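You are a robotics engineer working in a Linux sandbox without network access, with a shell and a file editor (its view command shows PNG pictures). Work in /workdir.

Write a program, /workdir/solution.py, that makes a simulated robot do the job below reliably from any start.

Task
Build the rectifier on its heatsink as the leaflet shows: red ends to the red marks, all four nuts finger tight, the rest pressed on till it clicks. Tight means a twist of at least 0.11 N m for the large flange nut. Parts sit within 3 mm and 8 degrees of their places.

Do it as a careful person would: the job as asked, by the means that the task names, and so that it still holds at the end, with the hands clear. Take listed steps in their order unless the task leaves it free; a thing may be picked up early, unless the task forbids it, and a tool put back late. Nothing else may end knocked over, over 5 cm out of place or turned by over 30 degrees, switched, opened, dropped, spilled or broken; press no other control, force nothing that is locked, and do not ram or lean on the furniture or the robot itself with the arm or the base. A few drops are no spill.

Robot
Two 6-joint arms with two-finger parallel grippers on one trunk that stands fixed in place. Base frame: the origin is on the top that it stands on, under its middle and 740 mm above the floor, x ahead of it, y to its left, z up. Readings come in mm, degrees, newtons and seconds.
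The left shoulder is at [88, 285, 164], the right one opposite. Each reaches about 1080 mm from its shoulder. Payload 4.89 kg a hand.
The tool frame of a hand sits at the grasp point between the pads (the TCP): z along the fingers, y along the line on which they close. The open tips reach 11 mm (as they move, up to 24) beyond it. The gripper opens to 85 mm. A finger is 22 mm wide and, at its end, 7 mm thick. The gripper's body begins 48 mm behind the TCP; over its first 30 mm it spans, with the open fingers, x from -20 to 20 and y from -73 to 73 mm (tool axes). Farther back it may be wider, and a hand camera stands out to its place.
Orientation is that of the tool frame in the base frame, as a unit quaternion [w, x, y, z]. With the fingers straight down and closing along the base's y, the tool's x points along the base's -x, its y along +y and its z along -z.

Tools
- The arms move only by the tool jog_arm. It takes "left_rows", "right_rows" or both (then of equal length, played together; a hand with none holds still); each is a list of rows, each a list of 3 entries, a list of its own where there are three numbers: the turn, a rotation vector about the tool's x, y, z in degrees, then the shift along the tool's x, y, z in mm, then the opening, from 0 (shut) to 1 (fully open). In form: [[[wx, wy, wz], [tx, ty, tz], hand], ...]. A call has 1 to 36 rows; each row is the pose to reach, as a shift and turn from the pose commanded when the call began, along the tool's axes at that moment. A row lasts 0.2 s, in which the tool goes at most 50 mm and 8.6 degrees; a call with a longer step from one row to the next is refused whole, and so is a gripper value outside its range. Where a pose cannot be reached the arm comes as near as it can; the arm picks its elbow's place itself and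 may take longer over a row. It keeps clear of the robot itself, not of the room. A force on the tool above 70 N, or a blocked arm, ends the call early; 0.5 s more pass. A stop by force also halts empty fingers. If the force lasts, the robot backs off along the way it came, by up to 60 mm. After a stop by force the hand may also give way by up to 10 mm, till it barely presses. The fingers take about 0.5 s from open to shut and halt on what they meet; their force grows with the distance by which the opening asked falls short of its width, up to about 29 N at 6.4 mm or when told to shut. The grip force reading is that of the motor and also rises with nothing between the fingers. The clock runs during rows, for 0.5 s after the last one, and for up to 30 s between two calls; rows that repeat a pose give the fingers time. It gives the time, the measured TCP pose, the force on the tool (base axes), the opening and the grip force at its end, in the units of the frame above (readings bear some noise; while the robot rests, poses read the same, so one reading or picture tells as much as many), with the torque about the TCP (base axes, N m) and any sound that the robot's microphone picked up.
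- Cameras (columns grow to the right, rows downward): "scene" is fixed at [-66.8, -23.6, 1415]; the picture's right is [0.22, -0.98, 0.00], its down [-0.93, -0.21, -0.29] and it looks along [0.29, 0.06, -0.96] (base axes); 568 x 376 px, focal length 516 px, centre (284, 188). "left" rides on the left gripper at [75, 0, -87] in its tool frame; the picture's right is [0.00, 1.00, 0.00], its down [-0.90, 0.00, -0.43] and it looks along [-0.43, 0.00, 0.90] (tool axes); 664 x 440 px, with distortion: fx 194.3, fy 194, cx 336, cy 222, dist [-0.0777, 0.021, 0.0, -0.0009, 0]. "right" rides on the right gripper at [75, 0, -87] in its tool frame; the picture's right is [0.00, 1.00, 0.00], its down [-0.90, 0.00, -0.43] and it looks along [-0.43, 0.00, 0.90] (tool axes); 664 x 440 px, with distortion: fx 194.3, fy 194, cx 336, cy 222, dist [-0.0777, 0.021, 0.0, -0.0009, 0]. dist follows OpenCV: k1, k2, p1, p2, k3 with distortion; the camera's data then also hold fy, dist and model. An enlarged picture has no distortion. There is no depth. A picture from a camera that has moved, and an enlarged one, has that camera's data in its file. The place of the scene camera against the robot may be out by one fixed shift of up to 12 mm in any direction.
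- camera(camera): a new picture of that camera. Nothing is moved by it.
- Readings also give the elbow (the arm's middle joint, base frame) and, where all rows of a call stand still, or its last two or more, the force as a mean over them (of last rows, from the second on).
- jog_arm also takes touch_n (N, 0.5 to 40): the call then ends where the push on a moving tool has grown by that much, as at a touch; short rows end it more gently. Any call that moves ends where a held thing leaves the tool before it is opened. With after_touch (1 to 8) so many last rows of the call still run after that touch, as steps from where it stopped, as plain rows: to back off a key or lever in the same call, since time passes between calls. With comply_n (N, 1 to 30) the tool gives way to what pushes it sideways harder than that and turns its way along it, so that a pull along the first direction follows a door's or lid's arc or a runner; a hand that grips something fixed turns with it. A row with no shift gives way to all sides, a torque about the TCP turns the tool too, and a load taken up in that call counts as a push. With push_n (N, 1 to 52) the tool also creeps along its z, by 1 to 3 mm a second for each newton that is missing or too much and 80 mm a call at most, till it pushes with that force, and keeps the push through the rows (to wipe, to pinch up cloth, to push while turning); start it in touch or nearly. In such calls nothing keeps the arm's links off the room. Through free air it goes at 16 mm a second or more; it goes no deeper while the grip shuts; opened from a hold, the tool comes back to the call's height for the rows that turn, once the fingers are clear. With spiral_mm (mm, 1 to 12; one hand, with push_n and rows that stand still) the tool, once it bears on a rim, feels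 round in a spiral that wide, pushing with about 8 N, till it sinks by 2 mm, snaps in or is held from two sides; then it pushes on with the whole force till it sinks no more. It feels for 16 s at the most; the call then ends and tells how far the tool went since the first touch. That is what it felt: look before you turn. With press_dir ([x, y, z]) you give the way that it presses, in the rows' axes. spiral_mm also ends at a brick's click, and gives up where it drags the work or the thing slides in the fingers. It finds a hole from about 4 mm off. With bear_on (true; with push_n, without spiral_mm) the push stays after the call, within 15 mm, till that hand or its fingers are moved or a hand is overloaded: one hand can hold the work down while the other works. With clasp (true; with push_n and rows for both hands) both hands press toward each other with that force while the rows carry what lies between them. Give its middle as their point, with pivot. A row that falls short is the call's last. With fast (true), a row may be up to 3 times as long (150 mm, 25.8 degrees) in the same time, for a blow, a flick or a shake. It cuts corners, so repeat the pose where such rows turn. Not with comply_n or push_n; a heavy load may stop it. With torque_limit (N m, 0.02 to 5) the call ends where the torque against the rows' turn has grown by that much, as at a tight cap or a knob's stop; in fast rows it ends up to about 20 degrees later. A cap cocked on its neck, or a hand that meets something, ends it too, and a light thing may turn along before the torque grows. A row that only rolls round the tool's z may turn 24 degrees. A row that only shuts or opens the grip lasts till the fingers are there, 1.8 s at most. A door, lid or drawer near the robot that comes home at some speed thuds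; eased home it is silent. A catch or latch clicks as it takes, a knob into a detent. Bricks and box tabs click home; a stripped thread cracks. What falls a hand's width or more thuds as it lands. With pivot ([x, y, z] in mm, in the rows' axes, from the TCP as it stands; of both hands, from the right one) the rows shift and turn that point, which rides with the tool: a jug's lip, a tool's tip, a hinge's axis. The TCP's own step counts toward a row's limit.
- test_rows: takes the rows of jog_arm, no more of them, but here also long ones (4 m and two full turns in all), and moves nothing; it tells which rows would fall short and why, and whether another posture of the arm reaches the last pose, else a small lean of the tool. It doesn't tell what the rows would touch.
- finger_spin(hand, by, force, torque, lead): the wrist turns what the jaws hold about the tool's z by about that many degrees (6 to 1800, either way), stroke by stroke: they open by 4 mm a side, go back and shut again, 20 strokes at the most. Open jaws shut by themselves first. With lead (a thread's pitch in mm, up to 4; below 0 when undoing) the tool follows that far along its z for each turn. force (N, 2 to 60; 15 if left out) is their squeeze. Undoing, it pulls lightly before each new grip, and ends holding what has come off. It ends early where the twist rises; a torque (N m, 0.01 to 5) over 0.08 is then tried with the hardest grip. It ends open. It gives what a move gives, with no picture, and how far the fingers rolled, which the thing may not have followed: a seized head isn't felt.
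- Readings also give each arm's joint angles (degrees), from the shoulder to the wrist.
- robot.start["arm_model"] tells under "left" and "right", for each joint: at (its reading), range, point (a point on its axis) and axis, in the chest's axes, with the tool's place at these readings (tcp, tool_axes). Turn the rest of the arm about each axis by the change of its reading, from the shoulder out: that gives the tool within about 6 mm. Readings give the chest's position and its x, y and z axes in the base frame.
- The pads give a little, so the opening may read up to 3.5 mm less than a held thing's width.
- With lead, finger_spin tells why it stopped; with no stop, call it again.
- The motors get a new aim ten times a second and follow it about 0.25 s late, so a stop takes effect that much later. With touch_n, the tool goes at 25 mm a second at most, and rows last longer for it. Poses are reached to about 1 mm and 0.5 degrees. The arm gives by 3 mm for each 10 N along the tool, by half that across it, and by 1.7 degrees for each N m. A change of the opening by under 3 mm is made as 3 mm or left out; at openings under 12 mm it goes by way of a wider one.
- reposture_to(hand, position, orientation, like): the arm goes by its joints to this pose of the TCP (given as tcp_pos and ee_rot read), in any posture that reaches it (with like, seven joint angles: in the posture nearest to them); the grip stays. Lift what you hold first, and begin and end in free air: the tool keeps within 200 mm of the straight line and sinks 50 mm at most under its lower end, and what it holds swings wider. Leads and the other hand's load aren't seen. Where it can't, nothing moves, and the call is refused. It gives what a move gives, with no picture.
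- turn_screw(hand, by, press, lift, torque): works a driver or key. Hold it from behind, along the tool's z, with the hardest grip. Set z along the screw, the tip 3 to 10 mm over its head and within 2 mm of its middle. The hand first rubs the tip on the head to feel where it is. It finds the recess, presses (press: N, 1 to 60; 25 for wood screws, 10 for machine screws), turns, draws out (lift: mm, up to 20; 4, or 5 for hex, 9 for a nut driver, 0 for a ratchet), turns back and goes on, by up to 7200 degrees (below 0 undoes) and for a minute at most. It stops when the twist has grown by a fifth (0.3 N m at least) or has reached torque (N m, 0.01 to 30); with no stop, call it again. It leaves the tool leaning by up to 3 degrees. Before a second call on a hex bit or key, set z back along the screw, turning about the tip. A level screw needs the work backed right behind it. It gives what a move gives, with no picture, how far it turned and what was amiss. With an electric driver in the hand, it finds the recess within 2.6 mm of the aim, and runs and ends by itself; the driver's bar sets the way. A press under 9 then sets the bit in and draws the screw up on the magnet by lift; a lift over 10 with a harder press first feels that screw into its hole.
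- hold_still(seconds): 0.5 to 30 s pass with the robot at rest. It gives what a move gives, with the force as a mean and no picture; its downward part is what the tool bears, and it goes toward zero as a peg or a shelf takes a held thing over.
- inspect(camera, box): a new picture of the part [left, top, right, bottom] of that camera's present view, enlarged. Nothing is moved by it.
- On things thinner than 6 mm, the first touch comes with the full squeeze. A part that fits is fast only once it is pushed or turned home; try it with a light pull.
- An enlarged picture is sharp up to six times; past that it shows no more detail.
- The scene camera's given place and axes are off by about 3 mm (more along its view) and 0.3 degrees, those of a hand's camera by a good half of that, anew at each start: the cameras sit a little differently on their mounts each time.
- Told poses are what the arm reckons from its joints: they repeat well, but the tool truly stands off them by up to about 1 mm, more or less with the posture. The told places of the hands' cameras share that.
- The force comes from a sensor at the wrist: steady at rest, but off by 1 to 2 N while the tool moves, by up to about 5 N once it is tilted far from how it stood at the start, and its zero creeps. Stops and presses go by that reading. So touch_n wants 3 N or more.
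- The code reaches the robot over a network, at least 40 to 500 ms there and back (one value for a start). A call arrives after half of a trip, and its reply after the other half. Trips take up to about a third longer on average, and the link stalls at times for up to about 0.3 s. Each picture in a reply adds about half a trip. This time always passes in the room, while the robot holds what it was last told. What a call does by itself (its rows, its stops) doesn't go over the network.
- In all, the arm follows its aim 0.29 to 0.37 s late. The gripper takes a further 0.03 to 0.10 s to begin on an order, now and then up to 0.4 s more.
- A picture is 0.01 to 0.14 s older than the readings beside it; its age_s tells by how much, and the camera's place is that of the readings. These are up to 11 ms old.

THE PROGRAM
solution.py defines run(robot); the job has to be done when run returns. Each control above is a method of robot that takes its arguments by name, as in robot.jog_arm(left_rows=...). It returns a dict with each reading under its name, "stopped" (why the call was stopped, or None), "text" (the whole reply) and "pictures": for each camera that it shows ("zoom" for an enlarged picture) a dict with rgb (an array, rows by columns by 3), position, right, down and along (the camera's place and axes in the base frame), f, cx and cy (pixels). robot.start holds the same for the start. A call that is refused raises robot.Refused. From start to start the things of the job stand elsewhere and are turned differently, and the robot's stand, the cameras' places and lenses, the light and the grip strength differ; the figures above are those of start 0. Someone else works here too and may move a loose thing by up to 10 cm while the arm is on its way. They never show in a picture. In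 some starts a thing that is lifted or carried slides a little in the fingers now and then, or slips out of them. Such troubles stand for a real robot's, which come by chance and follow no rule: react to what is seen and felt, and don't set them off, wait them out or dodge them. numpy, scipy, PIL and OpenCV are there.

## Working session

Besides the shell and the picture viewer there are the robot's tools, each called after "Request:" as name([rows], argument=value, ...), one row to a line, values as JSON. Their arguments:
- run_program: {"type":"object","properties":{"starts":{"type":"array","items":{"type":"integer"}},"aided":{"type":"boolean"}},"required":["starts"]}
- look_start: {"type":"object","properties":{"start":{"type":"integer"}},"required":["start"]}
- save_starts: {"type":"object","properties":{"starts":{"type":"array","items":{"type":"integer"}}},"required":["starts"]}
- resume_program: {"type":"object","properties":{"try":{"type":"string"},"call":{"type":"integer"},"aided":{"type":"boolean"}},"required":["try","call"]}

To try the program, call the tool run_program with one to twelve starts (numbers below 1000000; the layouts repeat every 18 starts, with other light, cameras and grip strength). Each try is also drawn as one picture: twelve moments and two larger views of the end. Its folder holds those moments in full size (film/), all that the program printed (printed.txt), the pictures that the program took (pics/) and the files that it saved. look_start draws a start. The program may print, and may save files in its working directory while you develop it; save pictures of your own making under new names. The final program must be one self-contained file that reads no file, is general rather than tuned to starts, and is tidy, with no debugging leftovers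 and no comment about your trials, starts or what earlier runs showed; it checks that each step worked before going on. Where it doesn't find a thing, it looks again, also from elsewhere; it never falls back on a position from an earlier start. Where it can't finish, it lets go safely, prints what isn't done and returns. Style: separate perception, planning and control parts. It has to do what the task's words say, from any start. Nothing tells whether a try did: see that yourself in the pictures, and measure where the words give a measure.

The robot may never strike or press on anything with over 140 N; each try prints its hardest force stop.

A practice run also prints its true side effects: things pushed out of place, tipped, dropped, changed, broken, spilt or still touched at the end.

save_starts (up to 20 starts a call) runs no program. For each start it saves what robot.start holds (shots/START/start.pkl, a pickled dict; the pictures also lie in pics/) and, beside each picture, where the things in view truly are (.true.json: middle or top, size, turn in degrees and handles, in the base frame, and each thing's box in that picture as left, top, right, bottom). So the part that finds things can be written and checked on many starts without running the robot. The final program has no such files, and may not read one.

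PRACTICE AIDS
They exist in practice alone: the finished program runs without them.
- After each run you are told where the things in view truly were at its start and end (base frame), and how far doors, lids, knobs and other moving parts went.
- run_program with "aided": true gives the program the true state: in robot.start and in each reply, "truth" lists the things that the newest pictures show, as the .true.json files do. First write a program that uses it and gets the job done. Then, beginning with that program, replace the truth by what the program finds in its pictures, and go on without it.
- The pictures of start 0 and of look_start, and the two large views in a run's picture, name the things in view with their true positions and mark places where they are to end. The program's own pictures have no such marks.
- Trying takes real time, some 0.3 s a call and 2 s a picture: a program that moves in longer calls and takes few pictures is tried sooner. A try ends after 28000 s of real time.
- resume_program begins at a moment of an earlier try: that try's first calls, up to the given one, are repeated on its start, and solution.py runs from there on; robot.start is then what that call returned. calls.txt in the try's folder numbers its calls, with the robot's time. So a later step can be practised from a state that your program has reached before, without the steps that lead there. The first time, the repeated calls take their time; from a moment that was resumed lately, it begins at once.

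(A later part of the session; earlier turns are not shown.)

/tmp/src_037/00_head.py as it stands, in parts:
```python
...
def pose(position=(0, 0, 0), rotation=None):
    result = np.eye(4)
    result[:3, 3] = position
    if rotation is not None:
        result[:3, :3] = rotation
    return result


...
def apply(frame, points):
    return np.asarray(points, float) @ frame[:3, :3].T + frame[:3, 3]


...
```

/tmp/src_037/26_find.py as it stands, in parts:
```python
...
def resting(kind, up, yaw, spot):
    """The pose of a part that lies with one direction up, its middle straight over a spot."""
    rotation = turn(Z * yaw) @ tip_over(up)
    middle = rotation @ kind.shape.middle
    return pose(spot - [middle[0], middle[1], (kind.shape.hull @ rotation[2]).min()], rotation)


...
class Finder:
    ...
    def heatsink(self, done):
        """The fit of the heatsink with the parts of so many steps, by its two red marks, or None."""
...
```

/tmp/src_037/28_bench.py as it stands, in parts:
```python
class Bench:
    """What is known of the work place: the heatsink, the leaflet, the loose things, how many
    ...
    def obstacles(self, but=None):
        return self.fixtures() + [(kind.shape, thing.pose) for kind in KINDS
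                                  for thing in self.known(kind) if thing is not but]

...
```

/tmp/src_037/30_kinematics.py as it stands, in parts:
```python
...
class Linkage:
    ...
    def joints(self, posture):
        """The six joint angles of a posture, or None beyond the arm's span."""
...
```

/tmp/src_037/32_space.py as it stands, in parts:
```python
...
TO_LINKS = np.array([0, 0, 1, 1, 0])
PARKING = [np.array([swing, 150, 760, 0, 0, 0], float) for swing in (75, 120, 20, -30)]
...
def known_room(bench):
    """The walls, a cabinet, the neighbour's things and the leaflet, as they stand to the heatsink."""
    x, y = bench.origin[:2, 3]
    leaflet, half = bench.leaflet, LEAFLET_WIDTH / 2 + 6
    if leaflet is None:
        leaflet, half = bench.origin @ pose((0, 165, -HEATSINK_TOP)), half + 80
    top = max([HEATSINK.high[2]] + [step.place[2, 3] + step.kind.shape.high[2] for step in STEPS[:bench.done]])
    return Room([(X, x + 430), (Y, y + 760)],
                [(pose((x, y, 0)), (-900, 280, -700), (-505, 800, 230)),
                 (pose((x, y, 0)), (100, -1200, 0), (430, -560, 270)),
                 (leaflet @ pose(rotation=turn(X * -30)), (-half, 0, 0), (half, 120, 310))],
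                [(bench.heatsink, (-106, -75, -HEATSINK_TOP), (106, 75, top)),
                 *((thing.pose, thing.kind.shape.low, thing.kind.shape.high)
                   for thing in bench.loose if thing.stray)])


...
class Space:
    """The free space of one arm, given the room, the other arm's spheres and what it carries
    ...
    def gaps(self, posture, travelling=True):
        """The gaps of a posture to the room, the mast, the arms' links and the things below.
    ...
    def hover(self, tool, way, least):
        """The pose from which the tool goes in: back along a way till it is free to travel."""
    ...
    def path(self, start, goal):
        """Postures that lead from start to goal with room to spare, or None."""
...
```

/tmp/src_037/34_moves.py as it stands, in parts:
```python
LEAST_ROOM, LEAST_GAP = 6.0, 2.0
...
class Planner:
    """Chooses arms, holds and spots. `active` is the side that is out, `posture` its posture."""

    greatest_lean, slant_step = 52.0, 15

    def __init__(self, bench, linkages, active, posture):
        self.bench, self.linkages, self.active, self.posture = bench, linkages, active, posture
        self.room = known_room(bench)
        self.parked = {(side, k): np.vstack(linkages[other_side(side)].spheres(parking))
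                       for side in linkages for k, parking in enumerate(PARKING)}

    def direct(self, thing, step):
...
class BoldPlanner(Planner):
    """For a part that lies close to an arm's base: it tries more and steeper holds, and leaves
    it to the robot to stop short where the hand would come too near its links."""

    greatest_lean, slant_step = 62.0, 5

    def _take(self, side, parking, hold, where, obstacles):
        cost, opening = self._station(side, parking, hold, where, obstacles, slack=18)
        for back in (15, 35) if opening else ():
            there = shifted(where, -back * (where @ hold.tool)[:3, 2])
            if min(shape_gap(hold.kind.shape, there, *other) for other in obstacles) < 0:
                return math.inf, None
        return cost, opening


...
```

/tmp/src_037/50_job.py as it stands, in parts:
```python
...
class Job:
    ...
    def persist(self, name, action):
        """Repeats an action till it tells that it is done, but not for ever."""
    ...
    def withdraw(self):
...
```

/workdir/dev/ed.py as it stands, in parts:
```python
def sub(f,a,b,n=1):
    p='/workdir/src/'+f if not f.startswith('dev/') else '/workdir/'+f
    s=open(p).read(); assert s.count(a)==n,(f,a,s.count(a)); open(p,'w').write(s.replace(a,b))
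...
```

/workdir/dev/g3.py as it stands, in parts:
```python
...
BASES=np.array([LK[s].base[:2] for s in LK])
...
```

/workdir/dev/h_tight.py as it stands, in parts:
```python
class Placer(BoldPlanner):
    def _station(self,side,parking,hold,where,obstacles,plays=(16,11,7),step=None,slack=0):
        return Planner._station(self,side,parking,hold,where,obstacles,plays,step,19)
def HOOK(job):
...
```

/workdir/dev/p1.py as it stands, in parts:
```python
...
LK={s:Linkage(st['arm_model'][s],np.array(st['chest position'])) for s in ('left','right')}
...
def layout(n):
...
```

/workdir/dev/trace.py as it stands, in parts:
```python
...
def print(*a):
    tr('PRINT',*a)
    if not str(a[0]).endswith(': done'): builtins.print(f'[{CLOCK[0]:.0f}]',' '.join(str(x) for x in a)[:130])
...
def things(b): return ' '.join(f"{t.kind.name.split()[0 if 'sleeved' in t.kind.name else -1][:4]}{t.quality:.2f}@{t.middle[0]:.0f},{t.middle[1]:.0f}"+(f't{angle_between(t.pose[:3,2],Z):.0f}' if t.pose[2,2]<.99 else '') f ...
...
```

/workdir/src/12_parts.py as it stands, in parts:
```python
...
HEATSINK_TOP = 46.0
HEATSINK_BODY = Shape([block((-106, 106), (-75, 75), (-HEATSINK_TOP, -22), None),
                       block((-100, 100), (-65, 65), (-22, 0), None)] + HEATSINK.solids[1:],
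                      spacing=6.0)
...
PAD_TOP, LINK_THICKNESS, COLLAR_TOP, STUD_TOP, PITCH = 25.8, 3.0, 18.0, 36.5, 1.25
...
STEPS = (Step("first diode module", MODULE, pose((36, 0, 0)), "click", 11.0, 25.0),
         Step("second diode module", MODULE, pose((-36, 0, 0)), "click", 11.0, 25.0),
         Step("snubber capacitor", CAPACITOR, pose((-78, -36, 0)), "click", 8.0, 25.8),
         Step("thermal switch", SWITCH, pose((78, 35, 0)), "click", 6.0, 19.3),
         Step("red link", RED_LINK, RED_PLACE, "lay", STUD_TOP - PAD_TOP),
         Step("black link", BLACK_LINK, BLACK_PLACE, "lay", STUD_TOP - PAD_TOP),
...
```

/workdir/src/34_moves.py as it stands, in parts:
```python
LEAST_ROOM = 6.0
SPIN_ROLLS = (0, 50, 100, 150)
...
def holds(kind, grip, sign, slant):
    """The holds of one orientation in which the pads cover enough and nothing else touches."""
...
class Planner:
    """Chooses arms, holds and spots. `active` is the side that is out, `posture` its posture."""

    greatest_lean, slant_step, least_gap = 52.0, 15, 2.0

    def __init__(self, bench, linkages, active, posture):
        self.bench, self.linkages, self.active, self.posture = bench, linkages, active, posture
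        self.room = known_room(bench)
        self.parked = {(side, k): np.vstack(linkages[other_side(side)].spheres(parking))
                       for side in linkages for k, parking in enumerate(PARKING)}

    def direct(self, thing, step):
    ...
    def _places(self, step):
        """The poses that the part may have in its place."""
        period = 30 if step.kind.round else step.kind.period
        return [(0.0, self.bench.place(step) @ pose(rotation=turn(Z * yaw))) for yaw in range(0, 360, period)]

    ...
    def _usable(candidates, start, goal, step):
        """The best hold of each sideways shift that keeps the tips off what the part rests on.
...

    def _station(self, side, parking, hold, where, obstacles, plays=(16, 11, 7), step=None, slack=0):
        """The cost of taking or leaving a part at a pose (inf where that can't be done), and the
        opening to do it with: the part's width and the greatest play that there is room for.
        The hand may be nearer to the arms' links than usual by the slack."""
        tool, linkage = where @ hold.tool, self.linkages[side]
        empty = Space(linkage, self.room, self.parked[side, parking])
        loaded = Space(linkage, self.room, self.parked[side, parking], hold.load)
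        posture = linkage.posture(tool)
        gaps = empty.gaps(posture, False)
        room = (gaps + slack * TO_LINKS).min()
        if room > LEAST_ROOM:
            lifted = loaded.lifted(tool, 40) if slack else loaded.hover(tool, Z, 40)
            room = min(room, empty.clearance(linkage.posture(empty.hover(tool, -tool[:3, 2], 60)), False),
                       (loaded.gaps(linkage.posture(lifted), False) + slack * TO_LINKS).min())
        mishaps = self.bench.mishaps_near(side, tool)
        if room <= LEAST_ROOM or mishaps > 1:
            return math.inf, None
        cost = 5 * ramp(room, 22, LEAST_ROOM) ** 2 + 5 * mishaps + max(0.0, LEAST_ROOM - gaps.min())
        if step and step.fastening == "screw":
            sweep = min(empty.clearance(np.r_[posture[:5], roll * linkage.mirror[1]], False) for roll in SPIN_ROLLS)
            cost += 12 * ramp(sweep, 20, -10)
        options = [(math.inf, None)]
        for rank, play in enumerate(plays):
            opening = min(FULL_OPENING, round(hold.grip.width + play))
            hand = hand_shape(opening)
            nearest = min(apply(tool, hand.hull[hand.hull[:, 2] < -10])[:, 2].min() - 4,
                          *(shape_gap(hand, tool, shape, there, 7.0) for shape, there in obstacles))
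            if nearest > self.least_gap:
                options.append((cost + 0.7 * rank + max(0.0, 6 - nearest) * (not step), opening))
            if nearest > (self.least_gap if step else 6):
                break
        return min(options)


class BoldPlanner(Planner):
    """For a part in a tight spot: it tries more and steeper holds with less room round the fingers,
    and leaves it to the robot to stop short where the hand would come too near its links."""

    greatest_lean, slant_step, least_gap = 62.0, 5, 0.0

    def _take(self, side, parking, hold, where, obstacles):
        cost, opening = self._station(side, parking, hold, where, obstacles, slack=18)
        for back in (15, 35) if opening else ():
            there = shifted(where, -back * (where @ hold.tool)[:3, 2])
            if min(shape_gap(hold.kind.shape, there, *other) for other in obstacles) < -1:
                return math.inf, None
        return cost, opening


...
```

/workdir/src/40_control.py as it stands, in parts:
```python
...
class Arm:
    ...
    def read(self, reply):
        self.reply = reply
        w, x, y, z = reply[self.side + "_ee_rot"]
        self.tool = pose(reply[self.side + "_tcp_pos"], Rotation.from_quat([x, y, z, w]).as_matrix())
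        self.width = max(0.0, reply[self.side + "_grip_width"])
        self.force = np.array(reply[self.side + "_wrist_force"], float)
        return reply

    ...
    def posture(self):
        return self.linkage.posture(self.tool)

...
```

```bash
cd /workdir && python3 - <<'EOF'
import sys; sys.path.insert(0,'dev')
from ed import *
sub('34_moves.py','LEAST_ROOM = 6.0','LEAST_ROOM, LEAST_GAP, BOLD_SLACK = 6.0, 2.0, 18.0')
sub('34_moves.py','''    greatest_lean, slant_step, least_gap = 52.0, 15, 2.0''','''    greatest_lean, slant_step = 52.0, 15''')
sub('34_moves.py','''    greatest_lean, slant_step, least_gap = 62.0, 5, 0.0''','''    greatest_lean, slant_step = 62.0, 5''')
sub('34_moves.py','self.least_gap','least_gap',2)
sub('34_moves.py','step=None, slack=0):','step=None, bold=False):')
sub('34_moves.py','''        The hand may be nearer to the arms' links than usual by the slack."""
''','''        If `bold`, the hand may come nearer to the arms' links and to other things."""
        slack, least_gap = (BOLD_SLACK * TO_LINKS, 0.0) if bold else (0.0, LEAST_GAP)
''')
sub('34_moves.py','slack * TO_LINKS).min()','slack).min()',2)
sub('34_moves.py','if slack else loaded.hover','if bold else loaded.hover')
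sub('34_moves.py','obstacles, slack=18)','obstacles, bold=True)')
sub('dev/h_tight.py','step=None,slack=0','step=None,bold=0')
sub('dev/h_tight.py','plays,step,19','plays,step,True')
EOF
sed -n '/def _take/,$p' src/34_moves.py; cat > dev/h_one.py <<'EOF'
def HOOK(job):
    step=STEPS[job.bench.done]
    job.persist(step.name, functools.partial(job.attempt, step)); job.withdraw()
EOF
python3 dev/res.py 37 196 197 dev/h_one.py
```

```text
    def _take(self, side, parking, hold, where, obstacles):
        return self._station(side, parking, hold, where, obstacles)

    def _station(self, side, parking, hold, where, obstacles, plays=(16, 11, 7), step=None, bold=False):
        """The cost of taking or leaving a part at a pose (inf where that can't be done), and the
        opening to do it with: the part's width and the greatest play that there is room for.
        If `bold`, the hand may come nearer to the arms' links and to other things."""
        slack, least_gap = (BOLD_SLACK * TO_LINKS, 0.0) if bold else (0.0, LEAST_GAP)
        tool, linkage = where @ hold.tool, self.linkages[side]
        empty = Space(linkage, self.room, self.parked[side, parking])
        loaded = Space(linkage, self.room, self.parked[side, parking], hold.load)
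        posture = linkage.posture(tool)
        gaps = empty.gaps(posture, False)
        room = (gaps + slack).min()
        if room > LEAST_ROOM:
            lifted = loaded.lifted(tool, 40) if bold else loaded.hover(tool, Z, 40)
            room = min(room, empty.clearance(linkage.posture(empty.hover(tool, -tool[:3, 2], 60)), False),
                       (loaded.gaps(linkage.posture(lifted), False) + slack).min())
        mishaps = self.bench.mishaps_near(side, tool)
        if room <= LEAST_ROOM or mishaps > 1:
            return math.inf, None
        cost = 5 * ramp(room, 22, LEAST_ROOM) ** 2 + 5 * mishaps + max(0.0, LEAST_ROOM - gaps.min())
        if step and step.fastening == "screw":
            sweep = min(empty.clearance(np.r_[posture[:5], roll * linkage.mirror[1]], False) for roll in SPIN_ROLLS)
            cost += 12 * ramp(sweep, 20, -10)
        options = [(math.inf, None)]
        for rank, play in enumerate(plays):
            opening = min(FULL_OPENING, round(hold.grip.width + play))
            hand = hand_shape(opening)
            nearest = min(apply(tool, hand.hull[hand.hull[:, 2] < -10])[:, 2].min() - 4,
                          *(shape_gap(hand, tool, shape, there, 7.0) for shape, there in obstacles))
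            if nearest > least_gap:
                options.append((cost + 0.7 * rank + max(0.0, 6 - nearest) * (not step), opening))
            if nearest > (least_gap if step else 6):
                break
        return min(options)


class BoldPlanner(Planner):
    """For a part in a tight spot: it tries more and steeper holds with less room round the fingers,
    and leaves it to the robot to stop short where the hand would come too near its links."""

    greatest_lean, slant_step = 62.0, 5

    def _take(self, side, parking, hold, where, obstacles):
        cost, opening = self._station(side, parking, hold, where, obstacles, bold=True)
        for back in (15, 35) if opening else ():
            there = shifted(where, -back * (where @ hold.tool)[:3, 2])
            if min(shape_gap(hold.kind.shape, there, *other) for other in obstacles) < -1:
                return math.inf, None
        return cost, opening


def other_side(side):
    return "left" if side == "right" else "right"


2893 lines
```

Request:
resume_program(try="037_start196", call=197)

```text
start 196: the program ran to its end; ended at 436 s after 40 calls; force stops 0; side effects: none; picture: runs/038_start196/film.png
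truly, at the start (base frame, mm): red sleeved link middle [296.0, 297.0, 41.0], turned -55.0 degrees; black sleeved link middle [510.0, 441.0, 21.0], turned -93.0 degrees; diode module middle [439.0, 156.0, 18.0], turned 10.0 degrees; large flange nut middle [379.0, -193.0, 6.0], turned 44.0 degrees; large flange nut middle [208.0, -186.0, 6.0], turned -105.0 degrees; diode module middle [188.0, 356.0, 18.0], turned 172.0 degrees; large flange nut middle [176.0, -28.0, 6.0], turned 25.0 degrees; large flange nut middle [177.0, -260.0, 6.0], turned -165.0 degrees; terminal boot middle [104.0, 59.0, 14.0], turned 163.0 degrees; current sensor middle [289.0, -68.0, 9.0], turned -122.0 degrees; thermal switch middle [470.0, -144.0, 10.0], turned -68.0 degrees; snubber capacitor middle [444.0, 60.0, 13.0], turned -134.0 degrees; leaflet middle [620.0, 137.0, 133.0], turned -93.0 degrees; link rest middle [291.0, 335.0, 7.0], turned -91.0 degrees; finned heatsink middle [315.0, 125.0, 33.0], turned -90.0 degrees
truly, at the end (base frame, mm): red sleeved link middle [295.0, 106.0, 93.0], turned -90.0 degrees; black sleeved link middle [510.0, 441.0, 21.0], turned -93.0 degrees; diode module middle [315.0, 89.0, 64.0], turned -89.0 degrees; large flange nut middle [379.0, -193.0, 6.0], turned 44.0 degrees; large flange nut middle [208.0, -186.0, 6.0], turned -105.0 degrees; diode module middle [315.0, 161.0, 64.0], turned -90.0 degrees; large flange nut middle [176.0, -28.0, 6.0], turned 25.0 degrees; large flange nut middle [177.0, -260.0, 6.0], turned -165.0 degrees; terminal boot middle [104.0, 59.0, 14.0], turned 163.0 degrees; current sensor middle [289.0, -68.0, 9.0], turned -122.0 degrees; thermal switch middle [350.0, 47.0, 56.0], turned -98.0 degrees; snubber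 capacitor middle [279.0, 203.0, 59.0], turned -90.0 degrees
[347] red link: no way to take the red sleeved link
```

```bash
cd /workdir && cut -c1-230 runs/038_start196/trace.txt | head -40
```

```text
[   0.0] == attempt red link after call 199
[ 344.2]  work 0 0.73 327 ([-0.83, -1.2, 0.0], [-0.0, 0.0, 0.14]) [314.12, 125.1, 45.37]
[ 346.8]  work 1 0.81 448 ([-1.01, -0.88, 0.24], [-0.0, -0.02, -0.04]) [313.94, 125.42, 45.61]
[ 346.8]  SEARCH [0, 1] red sleeved link [294.9, 292.09, 31.05] ([295.65, 297.39, 39.74], 'up', [-0.26, 0.18, 0.95])
[ 346.8] PRINT red link: no way to take the red sleeved link
[ 346.8] == attempt red link after call 203
[ 346.8] move red link red sleeved link [295.65, 297.39, 39.74] left park 0 grip 6 open 36 cost 12.3 lean 18 [413.86, -73.96, -0.68]
[ 380.0] move red link red sleeved link [295.65, 297.39, 39.74] left park 0 grip 6 open 36 cost 12.1 lean 18 [413.86, -73.96, -0.68]
[ 384.4]  lying 2 0.88 ([0.33, 0.51, 0.42], [-0.1, -0.2, -0.12])
[ 388.0]   #208 jog_arm l 4 {'touch_n': 7.0} [281.6, 317.6, 48.7] F [0.6, -0.1, -0.9] w 36.5 
[ 391.0]  held 3 0.93 ([-0.09, 0.36, -0.14], [-0.08, -0.42, 0.42])
[ 399.4]   #214 jog_arm l 9 {'touch_n': 4.0} [395.4, -56.0, 24.2] F [0.1, -0.1, -0.1] w 19.8 stopped in row 9 (left hand): the force on the tool changed by as much as was asked; the c
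[ 402.2] == attempt red link after call 216
[ 402.2] move red link red sleeved link [414.04, -74.14, 20.47] left park 0 grip 0 open 19 cost 1.2 lean 0 final
[ 405.6]  examine 4 red sleeved link [414.04, -74.14, 20.47] (0.77, ([-0.4, -0.74, 0.59], [-0.11, -0.09, -0.05]), 'up', [0.0, -0.0, 1.0])
[ 405.6] move red link red sleeved link [413.63, -74.88, 21.07] left park 0 grip 0 open 19 cost 0.6 lean 0 final
[ 409.6]  lying 5 0.92 ([-0.03, 0.31, -0.49], [-0.18, 0.08, -0.12])
[ 413.8]   #223 jog_arm l 7 {'touch_n': 7.0} [460.5, -121.2, 44.2] F [0.7, 0.0, -0.7] w 19.2 
[ 416.7]  held 6 0.89 ([-0.81, 0.46, -0.17], [0.03, 0.08, 0.14])
[ 420.2]  work 7 0.76 1873 ([-0.01, -0.99, -0.12], [0.03, 0.04, 0.24]) [314.94, 125.32, 45.25]
[ 420.2]  held 8 0.9 ([0.19, 0.23, -0.44], [0.17, 0.02, 0.1])
[ 422.7]  held 9 0.87 ([0.07, 0.01, -0.15], [0.04, -0.06, 0.03])
[ 422.7]  work 9 0.76 1611 ([0.06, -0.01, -0.33], [0.01, 0.03, 0.05]) [315.0, 125.31, 44.92]
[ 427.5]   #233 jog_arm l 10 {'touch_n': 4.0} [295.0, 39.4, 116.2] F [0.0, 0.4, -0.5] w 2.9 stopped in row 10 (left hand): the force on the tool changed by as much as was asked; the 
[ 430.5]  work 10 0.66 2337 ([0.14, -0.13, 0.08], [-0.03, -0.03, -0.02]) [315.13, 125.17, 45.0]
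[ 430.5]  placed 10 0.87 ([-0.23, -0.47, 0.52], [-0.08, -0.06, 0.11])
```

```bash
cd /workdir && cat > dev/g12.py <<'EOF'
"""can every step be placed, for a grid of heatsink positions"""
import sys; args=sys.argv[1:]; sys.argv=['x','none']
exec(open('/workdir/dev/g3.py').read())
print(sorted({tuple((layout(n).heatsink[:2,3]/5).round().astype(int)*5) for n in range(18)}))
b0=layout(1)
for x in map(int,args):
  for y in range(-275,426,50):
    D=pose((x-315,y-25,0)); b=Bench(D@b0.heatsink); b.leaflet=D@b0.leaflet; b.looks[:]=1
    near=cdist(apply(b.heatsink,HEATSINK_BODY.points)[:,:2],BASES).min(); res=[]
    for step in STEPS:
        P=Planner(b,LK,'right',PARKING[0]); obs=b.obstacles(); best=(math.inf,)
        for pk in range(4):
            for _,goal in P._places(step):
                for grip in step.kind.grips[:1 if step.kind.round else 4]:
                    if grip.axis[2]: continue
                    for sign in (1,-1):
                        for h in P._usable(holds(step.kind,grip,sign,0),resting(step.kind,Z,0,np.zeros(3)),goal,step)[:3]:
                            for side in LK:
                                best=min(best,(P._station(side,pk,h,goal,obs,(10,6),step)[0],side,pk))
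            if best[0]<math.inf: break
        res.append('--' if best[0]==math.inf else f'{best[1][0]}{best[0]:.0f}'+(f'p{best[2]}' if best[2] else '')); b.done+=1
    print(x,y,'base gap',round(near),*res,flush=True)
EOF
(python3 dev/g12.py 165 215 365 > /tmp/a.txt 2>&1 & python3 dev/g12.py 265 315 > /tmp/b.txt 2>&1; wait); cat /tmp/a.txt; tail -n +2 /tmp/b.txt
```

```text
[(np.int64(215), np.int64(25)), (np.int64(260), np.int64(-25)), (np.int64(265), np.int64(275)), (np.int64(270), np.int64(75)), (np.int64(270), np.int64(175)), (np.int64(315), np.int64(-80)), (np.int64(315), np.int64(-75)), (np.int64(315), np.int64(25)), (np.int64(315), np.int64(120)), (np.int64(315), np.int64(125)), (np.int64(315), np.int64(225)), (np.int64(320), np.int64(25)), (np.int64(320), np.int64(320))]
165 -275 base gap 50 l0 r0 r0 l1 -- l0 -- l0 l1 l4 -- l0
165 -225 base gap 96 l0 l0 l0 l0 -- l0 l0 l0 l0 l0 l3 l0
165 -175 base gap 144 l0 l0 l0 l0 l0 l0 l0 l0 l0 l0 l0 l0
165 -125 base gap 193 l0 l0 l2 l0 l0 l0 l0 l0 l0 l0 l0 l0
165 -75 base gap 243 l0 l0 -- l0 l0 l0 l0 l0 l0 l0 l0 l0
165 -25 base gap 293 l0 l0 l0 l0 l0 l0 l0 l0 l0 l0 l0 l0
165 25 base gap 289 l0 l0 l0 l0 l0 l0 l1 l0 l0 l0 l0 l0
165 75 base gap 239 l0 l0 l0 l0 l0 l0 l0 l0 l0 l0 l0 l0
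165 125 base gap 189 l0 l0 l0 l0 l0 l0 l0 l0 l0 l0 l0 l0
165 175 base gap 140 l0 l0 r0 l0 l0 r0 l0 l0 r0 l0 l0 r0
165 225 base gap 92 l0 r0 -- l0 l0 r0 l0 r0 r3 l0 l0 r0
165 275 base gap 48 r0 r0 -- l0 l0 r5 r0 r10 -- r0 r0 r5
165 325 base gap 30 r0 -- -- l0 r1 -- r12 -- -- r3 r0 --
165 375 base gap 30 r5 -- -- r0 -- -- -- -- -- r15 r0 --
165 425 base gap 30 -- -- -- r1 -- -- -- -- -- -- -- --
215 -275 base gap 89 l0 l0 r0 l0 l1 l0 l1 l0 l0 l0 l0 l0
215 -225 base gap 121 l0 l0 l0 l0 l0 l0 l0 l0 l0 l0 l0 l0
215 -175 base gap 162 l0 l0 l0 l0 l0 l0 l0 l0 l0 l0 l0 l0
215 -125 base gap 207 l0 l0 l0 l0 l0 l0 l0 l0 l0 l0 l0 l0
215 -75 base gap 254 l0 l0 l0 l0 l0 l0 l0 l0 l0 l0 l0 l0
215 -25 base gap 302 l0 l0 l0 l0 l0 l0 l0 l0 l0 l0 l0 l0
215 25 base gap 298 l0 l0 l0 l0 l0 l0 l0 l0 l0 l0 l0 l0
215 75 base gap 250 l0 l0 l0 l0 l0 l0 l0 l0 l0 l0 l0 l0
215 125 base gap 203 l0 l0 l0 l0 l0 l0 l0 l0 l0 l0 l0 l0
215 175 base gap 159 l0 l0 r0 l0 l0 l0 l0 l0 l0 l0 l0 l0
215 225 base gap 118 l0 l0 r0 l0 l0 r0 l0 l0 r0 l0 l0 r0
215 275 base gap 88 l0 r0 -- l0 l0 r0 r0 r0 r8 l0 l0 r0
215 325 base gap 80 r0 r0 -- l0 l0 r0 r1 r2 r16 r0 l0 r0
215 375 base gap 80 r0 r0 -- l0 r0 -- r12 r3 -- r0 r0 --
215 425 base gap 80 r0 -- -- r0 r0 -- -- -- -- r2 r0 --
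365 -275 base gap 233 r0 r0 r0 r0 r0 r0 r0 r0 r0 r0 r0 r0
365 -225 base gap 247 r0 r0 r0 r0 r0 l0 r0 r0 r0 r0 r0 l0
365 -175 base gap 269 r0 l0 r0 r0 r0 l0 r0 l0 r0 r0 r0 l0
365 -125 base gap 298 r0 l0 l0 r0 r0 l0 r0 l0 l0 r0 r0 l0
365 -75 base gap 333 l0 l0 l0 l0 r0 l0 r0 l0 l0 l0 r0 l0
365 -25 base gap 371 l0 l0 l0 l0 r0 l0 l0 l0 l0 l0 r0 l0
365 25 base gap 368 l0 l0 l0 l0 l0 l0 l0 l0 l0 l0 l0 l0
365 75 base gap 330 l0 l0 l0 l0 l0 l0 l0 l0 l0 l0 l0 l0
365 125 base gap 296 l0 l0 l0 l0 l0 l0 l0 l0 l0 l0 l0 l0
365 175 base gap 268 l0 l0 l0 l0 l0 l0 l0 l0 l0 l0 l0 l0
365 225 base gap 246 l0 l0 l0 l0 l0 l0 l0 l0 l0 l0 l0 l0
365 275 base gap 233 l0 l0 l0 l0 l0 l0 l0 l0 l0 l0 l0 l0
365 325 base gap 230 l0 l0 l0 l0 l0 l0 l0 l0 l0 l0 l0 l0
365 375 base gap 230 l0 l0 l0 l0 l0 l0 l0 l0 l0 l0 l0 l0
365 425 base gap 230 l0 l0 l0 l0 l0 l0 l0 l0 l0 l0 l0 l0
265 -275 base gap 136 l0 l0 l0 l0 l0 l0 l0 l0 l0 l0 l0 l0
265 -225 base gap 158 l0 l0 l0 l0 l0 l0 l0 l0 l0 l0 l0 l0
265 -175 base gap 191 l0 l0 l0 l0 l0 l0 l0 l0 l0 l0 l0 l0
265 -125 base gap 231 l0 l0 l0 l0 l0 l0 l0 l0 l0 l0 l0 l0
265 -75 base gap 274 l0 l0 l0 l0 l0 l0 l0 l0 l0 l0 l0 l0
265 -25 base gap 319 l0 l0 l0 l0 l0 l0 l0 l0 l0 l0 l0 l0
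265 25 base gap 315 l0 l0 l0 l0 l0 l0 l0 l0 l0 l0 l0 l0
265 75 base gap 270 l0 l0 l0 l0 l0 l0 l0 l0 l0 l0 l0 l0
265 125 base gap 228 l0 l0 l0 l0 l0 l0 l0 l0 l0 l0 l0 l0
265 175 base gap 189 l0 l0 l0 l0 l0 l0 l0 l0 l0 l0 l0 l0
265 225 base gap 157 l0 l0 r0 l0 l0 l0 l0 l0 l0 l0 l0 l0
265 275 base gap 135 l0 l0 r0 l0 l0 l0 l0 l0 r0 l0 l0 l0
265 325 base gap 130 l0 l0 r4 l0 l0 r0 r0 r0 r0 l0 l0 r0
265 375 base gap 130 l0 l0 r2 l0 l0 -- r0 r0 r0 l0 l0 --
265 425 base gap 130 l0 l0 -- l0 r0 -- r0 -- -- r0 l0 --
315 -275 base gap 184 l0 l0 l0 l0 l0 l0 l0 l0 l0 l0 l0 l0
315 -225 base gap 201 l0 l0 l0 l0 l0 l0 l0 l0 l0 l0 l0 l0
315 -175 base gap 228 l0 l0 l0 l0 l0 l0 l0 l0 l0 l0 l0 l0
315 -125 base gap 262 l0 l0 l0 l0 l0 l0 l0 l0 l0 l0 l0 l0
315 -75 base gap 300 l0 l0 l0 l0 l0 l0 l0 l0 l0 l0 l0 l0
315 -25 base gap 342 l0 l0 l0 l0 l0 l0 l0 l0 l0 l0 l0 l0
315 25 base gap 339 l0 l0 l0 l0 l0 l0 l0 l0 l0 l0 l0 l0
315 75 base gap 298 l0 l0 l0 l0 l0 l0 l0 l0 l0 l0 l0 l0
315 125 base gap 260 l0 l0 l0 l0 l0 l0 l0 l0 l0 l0 l0 l0
315 175 base gap 226 l0 l0 l0 l0 l0 l0 l0 l0 l0 l0 l0 l0
315 225 base gap 200 l0 l0 l0 l0 l0 l0 l0 l0 l0 l0 l0 l0
315 275 base gap 184 l0 l0 l0 l0 l0 l0 l0 l0 l0 l0 l0 l0
315 325 base gap 180 l0 l0 r0 l0 l0 l0 l0 l0 l0 l0 l0 l0
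315 375 base gap 180 l0 l0 l0 l0 l0 l0 l0 l0 l0 l0 l0 l0
315 425 base gap 180 l0 l0 l0 l0 l0 l0 l0 l0 l0 l0 l0 l0
```

```bash
cd /workdir && cat > /tmp/w.py <<'EOF'
import sys; sys.argv=['x','none']
exec(open('/workdir/dev/g3.py').read())
b0=layout(1)
for x,y,k in ((215,275,2),(215,325,2),(165,-75,2),(165,225,2),(265,375,5),(265,375,11),(165,-225,4),(215,325,8)):
    D=pose((x-315,y-25,0)); b=Bench(D@b0.heatsink); b.leaflet=D@b0.leaflet; b.looks[:]=1; b.done=k; step=STEPS[k]
    P=Planner(b,LK,'right',PARKING[0]); obs=b.obstacles(); rows=[]
    for pk in range(4):
            for _,goal in P._places(step):
                for grip in step.kind.grips[:1 if step.kind.round else 4]:
                    if grip.axis[2]: continue
                    for sign in (1,-1):
                      for slant in (0,-10,10,-20,20):
                        for h in P._usable(holds(step.kind,grip,sign,slant),resting(step.kind,Z,0,np.zeros(3)),goal,step)[:3]:
                            for side in LK:
                                T=goal@h.tool; lk=LK[side]; l=Space(lk,P.room,P.parked[side,pk],h.load)
                                g=l.gaps(lk.posture(T),False); g2=l.gaps(lk.posture(l.hover(T,Z,40)),False)
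                                rows.append((abs(slant),min(g.min(),g2.min()),side,pk,g.round(),g2.round()))
    print(x,y,step.name)
    for sl in (0,10,20): print('   ',*max([r for r in rows if r[0]==sl],key=lambda r:r[1],default=()))
EOF
python3 /tmp/w.py
```

```text
215 275 snubber capacitor
    0 -0.6962243429420596 right 0 [232.  48.  92.  -1.  53.] [232.  54.  94.   8.  53.]
    10 10.939866135826463 right 0 [207.  59. 105.  11.  53.] [231.  63. 107.  13.  53.]
    20 14.068929246259273 right 0 [172.  70. 117.  14.  53.] [196.  73. 119.  14.  53.]
215 325 snubber capacitor
    0 -16.876763064200844 right 0 [209.  25.  94. -17.  53.] [212.  28.  96.  -7.  53.]
    10 4.218080104994044 right 0 [193.  39. 107.   4.  53.] [196.  41. 109.   5.  53.]
    20 6.5055279894346825 right 0 [171.  54. 119.   7.  53.] [179.  55. 121.   7.  53.]
165 -75 snubber capacitor
    0 34.932267508726994 right 0 [252.  35.  89. 253.  53.] [273.  35.  90. 263.  53.]
    10 35.01633569269815 left 0 [208.  38. 100. 265.  53.] [206.  35. 101. 274.  53.]
    20 35.016335692698064 left 0 [198.  40. 110. 268.  53.] [216.  35. 112. 276.  53.]
165 225 snubber capacitor
    0 -2.0516193310044457 right 0 [182.  70.  91.  -2.  53.] [182.  82.  92.   6.  53.]
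    10 7.586744344625856 right 0 [182.  88.  93.   8.  53.] [182. 103.  93.  10.  53.]
    20 11.66613470781769 right 0 [182.  98.  98.  12.  53.] [182. 109.  98.  12.  53.]
265 375 black link
    0 -7.866781301250441 left 0 [268.  47.  45. 234.  -8.] [287.  31.  40. 236.  -8.]
    10 53.099999999999994 right 0 [172.  55.  98.  68.  53.] [175.  56. 100.  74.  53.]
    20 53.099999999999994 right 0 [185.  67. 101.  66.  53.] [193.  69. 101.  71.  53.]
265 375 current sensor
    0 -10.886627491803708 left 0 [268.  47.  45. 234. -11.] [287.  33.  53. 236. -11.]
    10 53.099999999999994 right 0 [173.  55.  99.  69.  53.] [175.  56. 100.  75.  53.]
    20 53.099999999999994 right 0 [187.  68. 101.  67.  53.] [193.  70. 101.  72.  53.]
165 -225 red link
    0 5.109781122041028 left 0 [68. 73. 91.  5. 53.] [68. 82. 92. 13. 53.]
    10 11.92526154915484 left 0 [68. 93. 93. 12. 53.] [ 68. 105.  94.  17.  53.]
    20 14.94282408403538 left 0 [ 69. 107.  99.  15.  53.] [ 69. 122.  98.  21.  53.]
215 325 nut 3
    0 8.591648318447795 right 0 [219.  50.  85.   9.  53.] [224.  55.  89.  18.  53.]
    10 25.743926392354666 right 0 [210.  68. 105.  26.  53.] [220.  74. 106.  36.  53.]
    20 29.31160599018429 right 0 [176.  86. 116.  29.  53.] [203.  91. 118.  39.  53.]
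```

```bash
cd /workdir && cat > /tmp/w.py <<'EOF'
import sys; sys.argv=['x','none']
exec(open('/workdir/dev/g3.py').read())
b0=layout(1); print(LK['right'].limits)
for x,y,k in ((265,375,5),(265,375,11),(315,375,11),(265,325,11),(315,325,11),(165,-75,2)):
    D=pose((x-315,y-25,0)); b=Bench(D@b0.heatsink); b.leaflet=D@b0.leaflet; b.looks[:]=1; b.done=k; step=STEPS[k]
    P=Planner(b,LK,'right',PARKING[0]); obs=b.obstacles(); rows=[]; print(x,y,step.name)
    for _,goal in P._places(step):
        for gi,grip in enumerate(step.kind.grips[:2]):
            for sign in (1,-1):
                for h in P._usable(holds(step.kind,grip,sign,0),resting(step.kind,Z,0,np.zeros(3)),goal,step)[:1]:
                    for side in LK:
                        T=goal@h.tool; lk=LK[side]; l=Space(lk,P.room,P.parked[side,0],h.load); q=lk.posture(T); q2=lk.posture(l.hover(T,Z,40))
                        if _==0 and goal is not None and (np.allclose(goal,P._places(step)[0][1])): print('  ',side,gi,sign,T[:3,3].round(),l.gaps(q,False).round(),l.gaps(q2,False).round(),None if q is None or lk.joints(q) is None else lk.joints(q).round(),P._station(side,0,h,goal,obs,(10,6),step))
EOF
python3 /tmp/w.py
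```

```text
[[-170.  170.]
 [ -95.  112.]
 [   2.  164.]
 [ -66.  273.]
 [-170.  170.]
 [-175.  175.]]
265 375 black link
   left 0 1 [285. 462. 116.] [271.  41.  40. 234.  -8.] [286.  25.  38. 237.  -8.] [-46. -43. 150. 108.  90. -46.] (inf, None)
   right 0 1 [285. 462. 116.] [-inf -inf -inf -inf -inf] [-inf -inf -inf -inf -inf] None (inf, None)
   left 0 -1 [285. 462. 116.] [271.  41.  40. 234.  -8.] [286.  25.  38. 237.  -8.] [-46. -43. 150. 108.  90. 134.] (inf, None)
   right 0 -1 [285. 462. 116.] [-inf -inf -inf -inf -inf] [-inf -inf -inf -inf -inf] None (inf, None)
   left 1 1 [285. 462.  99.] [263.  50.  38. 233.  -8.] [286.  29.  38. 236.  -8.] [-46. -41. 153. 111.  90.  44.] (inf, None)
   right 1 1 [285. 462.  99.] [-inf -inf -inf -inf -inf] [-inf -inf -inf -inf -inf] None (inf, None)
   left 1 -1 [285. 462.  99.] [263.  50.  40. 233.  -8.] [286.  29.  38. 236.  -8.] [ -46.  -41.  153.  111.   90. -136.] (inf, None)
   right 1 -1 [285. 462.  99.] [-inf -inf -inf -inf -inf] [-inf -inf -inf -inf -inf] None (inf, None)
265 375 current sensor
   left 0 1 [285. 462. 115.] [271.  41.  42. 234. -11.] [286.  28.  50. 236. -11.] [-46. -43. 150. 108.  90.  44.] (inf, None)
   right 0 1 [285. 462. 115.] [-inf -inf -inf -inf -inf] [-inf -inf -inf -inf -inf] None (inf, None)
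   left 0 -1 [285. 462. 115.] [271.  41.  42. 234. -11.] [286.  28.  50. 236. -11.] [ -46.  -43.  150.  108.   90. -136.] (inf, None)
   right 0 -1 [285. 462. 115.] [-inf -inf -inf -inf -inf] [-inf -inf -inf -inf -inf] None (inf, None)
   left 1 1 [285. 462. 117.] [271.  41.  40. 234. -11.] [286.  28.  48. 236. -11.] [-46. -43. 150. 107.  90. -46.] (inf, None)
   right 1 1 [285. 462. 117.] [-inf -inf -inf -inf -inf] [-inf -inf -inf -inf -inf] None (inf, None)
   left 1 -1 [285. 462. 117.] [271.  41.  40. 234. -11.] [286.  28.  48. 236. -11.] [-46. -43. 150. 107.  90. 134.] (inf, None)
   right 1 -1 [285. 462. 117.] [-inf -inf -inf -inf -inf] [-inf -inf -inf -inf -inf] None (inf, None)
315 375 current sensor
   left 0 1 [335. 462. 115.] [271. 117.  81. 252.  35.] [291.  95.  92. 246.  35.] [-37. -29. 146. 117.  90.  52.] (np.float64(0.0), 48)
   right 0 1 [335. 462. 115.] [-inf -inf -inf -inf -inf] [-inf -inf -inf -inf -inf] None (inf, None)
   left 0 -1 [335. 462. 115.] [271. 117.  81. 252.  35.] [291.  95.  92. 246.  35.] [ -37.  -29.  146.  117.   90. -128.] (np.float64(0.0), 48)
   right 0 -1 [335. 462. 115.] [-inf -inf -inf -inf -inf] [-inf -inf -inf -inf -inf] None (inf, None)
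   left 1 1 [335. 462. 117.] [271. 116.  81. 252.  35.] [291.  95.  89. 246.  35.] [-37. -29. 146. 117.  90. -38.] (np.float64(0.0), 32)
   right 1 1 [335. 462. 117.] [-inf -inf -inf -inf -inf] [-inf -inf -inf -inf -inf] None (inf, None)
   left 1 -1 [335. 462. 117.] [271. 116.  81. 252.  35.] [291.  95.  93. 246.  35.] [-37. -29. 146. 117.  90. 142.] (np.float64(0.0), 32)
   right 1 -1 [335. 462. 117.] [-inf -inf -inf -inf -inf] [-inf -inf -inf -inf -inf] None (inf, None)
265 325 current sensor
   left 0 1 [285. 412. 115.] [271.  49.  31. 258.   1.] [291.  44.  40. 263.   1.] [-34. -44. 151. 107.  90.  55.] (inf, None)
   right 0 1 [285. 412. 115.] [202.  57.  97.  67.  53.] [203.  57.  99.  73.  53.] [ 66.  58.  37.  95.  90. -24.] (np.float64(0.0), 48)
   left 0 -1 [285. 412. 115.] [271.  49.  31. 258.   1.] [291.  44.  40. 263.   1.] [ -34.  -44.  151.  107.   90. -125.] (inf, None)
   right 0 -1 [285. 412. 115.] [202.  57.  97.  67.  53.] [203.  57.  99.  73.  53.] [ 66.  58.  37.  95.  90. 156.] (np.float64(0.0), 48)
   left 1 1 [285. 412. 117.] [271.  48.  29. 258.   1.] [291.  44.  50. 263.   1.] [-34. -44. 150. 107.  90. -35.] (inf, None)
   right 1 1 [285. 412. 117.] [202.  57.  97.  54.  53.] [203.  57.  99.  68.  53.] [66. 58. 37. 95. 90. 66.] (np.float64(0.0), 32)
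   left 1 -1 [285. 412. 117.] [271.  48.  43. 258.   1.] [291.  44.  50. 263.   1.] [-34. -44. 150. 107.  90. 145.] (inf, None)
   right 1 -1 [285. 412. 117.] [202.  57.  97.  88.  53.] [203.  57.  99.  98.  53.] [  66.   58.   37.   95.   90. -114.] (np.float64(0.0), 32)
315 325 current sensor
   left 0 1 [335. 412. 115.] [271. 114.  79. 264.  53.] [288. 100.  93. 264.  53.] [-27. -30. 146. 117.  90.  62.] (np.float64(0.0), 48)
   right 0 1 [335. 412. 115.] [215.  76.  98. 117.  53.] [214.  75. 101. 122.  53.] [ 63.  62.  30.  91.  90. -27.] (np.float64(0.0), 48)
   left 0 -1 [335. 412. 115.] [271. 114.  79. 264.  53.] [288. 100.  93. 264.  53.] [ -27.  -30.  146.  117.   90. -118.] (np.float64(0.0), 48)
   right 0 -1 [335. 412. 115.] [215.  76.  98. 117.  53.] [214.  75. 101. 122.  53.] [ 63.  62.  30.  91.  90. 153.] (np.float64(0.0), 48)
   left 1 1 [335. 412. 117.] [271. 113.  80. 264.  53.] [288. 100.  93. 264.  53.] [-27. -30. 146. 116.  90. -28.] (np.float64(0.0), 32)
   right 1 1 [335. 412. 117.] [215.  76.  98. 103.  53.] [214.  75. 101. 113.  53.] [63. 62. 30. 91. 90. 63.] (np.float64(0.0), 32)
   left 1 -1 [335. 412. 117.] [271. 113.  80. 264.  53.] [288. 100.  93. 264.  53.] [-27. -30. 146. 116.  90. 152.] (np.float64(0.0), 32)
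   right 1 -1 [335. 412. 117.] [215.  76.  98. 137.  53.] [214.  75. 101. 145.  53.] [  63.   62.   30.   91.   90. -117.] (np.float64(0.0), 32)
165 -75 snubber capacitor
   left 0 1 [129.   5.  81.] [200. -10.  84. 283.  53.] [195.  12.  88. 286.  53.] [ 62.   2. 131. 133.  90. -28.] (inf, None)
   right 0 1 [129.   5.  81.] [254. -10.  89. 241.  53.] [273.  12.  90. 250.  53.] [ 63.   3. 130. 133.  90. 153.] (inf, None)
   left 0 -1 [129.   5.  81.] [200. -10.  89. 250.  53.] [195.  12.  90. 259.  53.] [ 62.   2. 131. 133.  90. 152.] (inf, None)
   right 0 -1 [129.   5.  81.] [254. -10.  85. 273.  53.] [273.  12.  88. 281.  53.] [ 63.   3. 130. 133.  90. -27.] (inf, None)
   left 1 1 [129.   5.  82.] [200.  31.  89. 262.  53.] [195.  32.  90. 271.  53.] [  62.    1.  131.  133.   90. -118.] (inf, None)
   right 1 1 [129.   5.  82.] [254.  31.  89. 252.  53.] [273.  32.  90. 262.  53.] [  63.    3.  130.  133.   90. -117.] (inf, None)
   left 1 -1 [129.   5.  82.] [200.  14.  89. 262.  53.] [195.  24.  90. 271.  53.] [ 62.   1. 131. 133.  90.  62.] (inf, None)
   right 1 -1 [129.   5.  82.] [254.  14.  89. 252.  53.] [273.  24.  90. 262.  53.] [ 63.   3. 130. 133.  90.  63.] (inf, None)
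```

```bash
cd /workdir && python3 - <<'EOF'
import sys; sys.path.insert(0,'dev')
from ed import *
sub('32_space.py','''                [(bench.heatsink, (-106, -75, -HEATSINK_TOP), (106, 75, top)),
''','''                [(bench.heatsink, (-106, -75, -HEATSINK_TOP), (106, 75, min(top, STUD_TOP))),
                 (bench.heatsink, (-106, -45, 0), (106, 45, top)),
''')
EOF
(python3 dev/g12.py 215 265 | tail -n +2 | grep -e '--' > /tmp/a.txt 2>&1 & python3 dev/p1.py > /tmp/b.txt 2>&1; wait); cat /tmp/a.txt; cut -c1-250 /tmp/b.txt
```

```text
215 275 base gap 88 l0 r0 -- l0 l0 r0 r0 r0 r8 l0 l0 r0
215 325 base gap 80 r0 r0 -- l0 l0 r0 r1 r2 r16 r0 l0 r0
215 375 base gap 80 r0 r0 -- l0 r0 -- r12 r3 -- r0 r0 --
215 425 base gap 80 r0 -- -- r0 r0 -- -- -- -- r2 r0 --
265 375 base gap 130 l0 l0 r2 l0 l0 l4 r0 r0 r0 l0 l0 --
265 425 base gap 130 l0 l0 -- l0 r0 -- r0 l10 -- r0 l0 --
0 True mod:r13g2L15>relay[186. 390.][315. 305.] mod:r1 mod:r1 cap:l2 swi:l0 lin:l2L5 lin:l1 1:l0 2:l0 3:l0 4:l0 boo:l1g1 sen:l1g1
1 True mod:r2 mod:r1 cap:l3 swi:l0 lin:l1 lin:l2 1:l1 2:l0 3:l1 4:l0 boo:l1 sen:l0
2 True mod:l2 mod:l2 cap:l1 swi:l0 lin:r2 lin:r1 1:r1 2:r2 3:r0 4:r3 boo:r0 sen:l3
3 True mod:r11g1L15>relay[112.  33.][274. 202.] mod:r1g1 mod:r2L4 cap:r1 swi:r0 lin:r0 lin:r1 1:r0 2:r0 3:r0 4:l2 boo:l1 sen:l2g1
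4 True mod:r1 mod:r13g2L15>relay[189. 409.][338. -55.] mod:r1 cap:r1 swi:r0 lin:l2 lin:l0 1:l0 2:l0 3:l0 4:l0 boo:l0 sen:l1
5 True mod:r1 mod:r4g1 cap:r1 swi:r0 lin:r1g1 lin:r10>relay[439. 287.][ 367. -165.] lin:l12L45 1:l1 2:l0 3:l7L15>relay[91. 67.][336. -96.](2s) 3:l0 4:l0 boo:l1 sen:l1g1
6 True mod:r1g1 mod:r0 cap:r0 swi:r1 lin:r2 lin:r2 1:r1 2:r0 3:l2 4:l1 boo:l1 sen:l10L15>relay[ 190. -367.][ 318. -295.] sen:l0
7 True mod:r13g1L15>relay[198. 422.][ 357. -115.] mod:r1 mod:r1 cap:r1 swi:r8L15>relay[103. -45.][337.  45.] swi:r0 lin:r1 lin:r1 1:r1 2:l2 3:l0 4:r2 boo:r1 sen:r1
8 True mod:l3 mod:l2 cap:l1 swi:l0 lin:l0 lin:l2g1 1:l0 2:l7L15>relay[273. 515.][358.  22.] 2:l0 3:l0 4:l0 boo:l1 sen:r12g1L15>relay[129. 300.][338.  22.] sen:r1
9 True mod:l21g1L45>relay[125. 532.][346.  14.] mod:l1 mod:l2g1 cap:r2 swi:r0 lin:r8L15>relay[241. 461.][346.  74.] lin:r0 lin:l9 1:r2 2:r0 3:l10 4:l0 boo:l1 sen:r9L15>relay[ 98. 282.][346.  14.] sen:r0
10 True mod:l2 mod:l0 cap:l1 swi:l0 lin:r2 lin:r1 1:r0 2:r0 3:r0 4:r0 boo:l2 sen:l1
11 True mod:r0 mod:r1 cap:r0 swi:r0 lin:r2 lin:r1 1:r0 2:r0 3:r0 4:l2 boo:l1 sen:l3g1
12 True mod:r1 mod:l2 cap:l1 swi:l0 lin:l2L5 lin:r4L5 1:r1 2:r0 3:r0 nut 4 UNKNOWN boo:r0 sen:r0
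13 True mod:r0 mod:r0 cap:r0 swi:r0 lin:r0 lin:r1 1:l2 2:l0 3:l0 4:l0 boo:l1 sen:l0
14 True mod:l2 mod:l1g1 cap:l1 swi:l0 lin:r3 lin:r1 1:r0 2:r0 3:r0 4:r0 boo:r1 sen:r0
15 True mod:r6g3 mod:r6g1 cap:r1 swi:r0 lin:r3 lin:r2 1:l6 2:l9L15>relay[111. -17.][348.  14.](3s) 2:l0 3:l0 4:l0 boo:l0 sen:r4g1
16 True mod:r11g1L15>relay[187. 357.][395. -56.] mod:r1 mod:r2g1 cap:r1 swi:r0 lin:r15g6L15>relay[297. 298.][416. -76.](4s) lin:r1 lin:l4 1:l1 2:l0 3:l0 4:l0 boo:l7g1 sen:l1g1
17 True mod:r4g1 mod:r1 cap:r0 swi:r0 lin:r1 lin:l3 1:l0 2:l0 3:l0 4:l0 boo:l0 sen:l1
```

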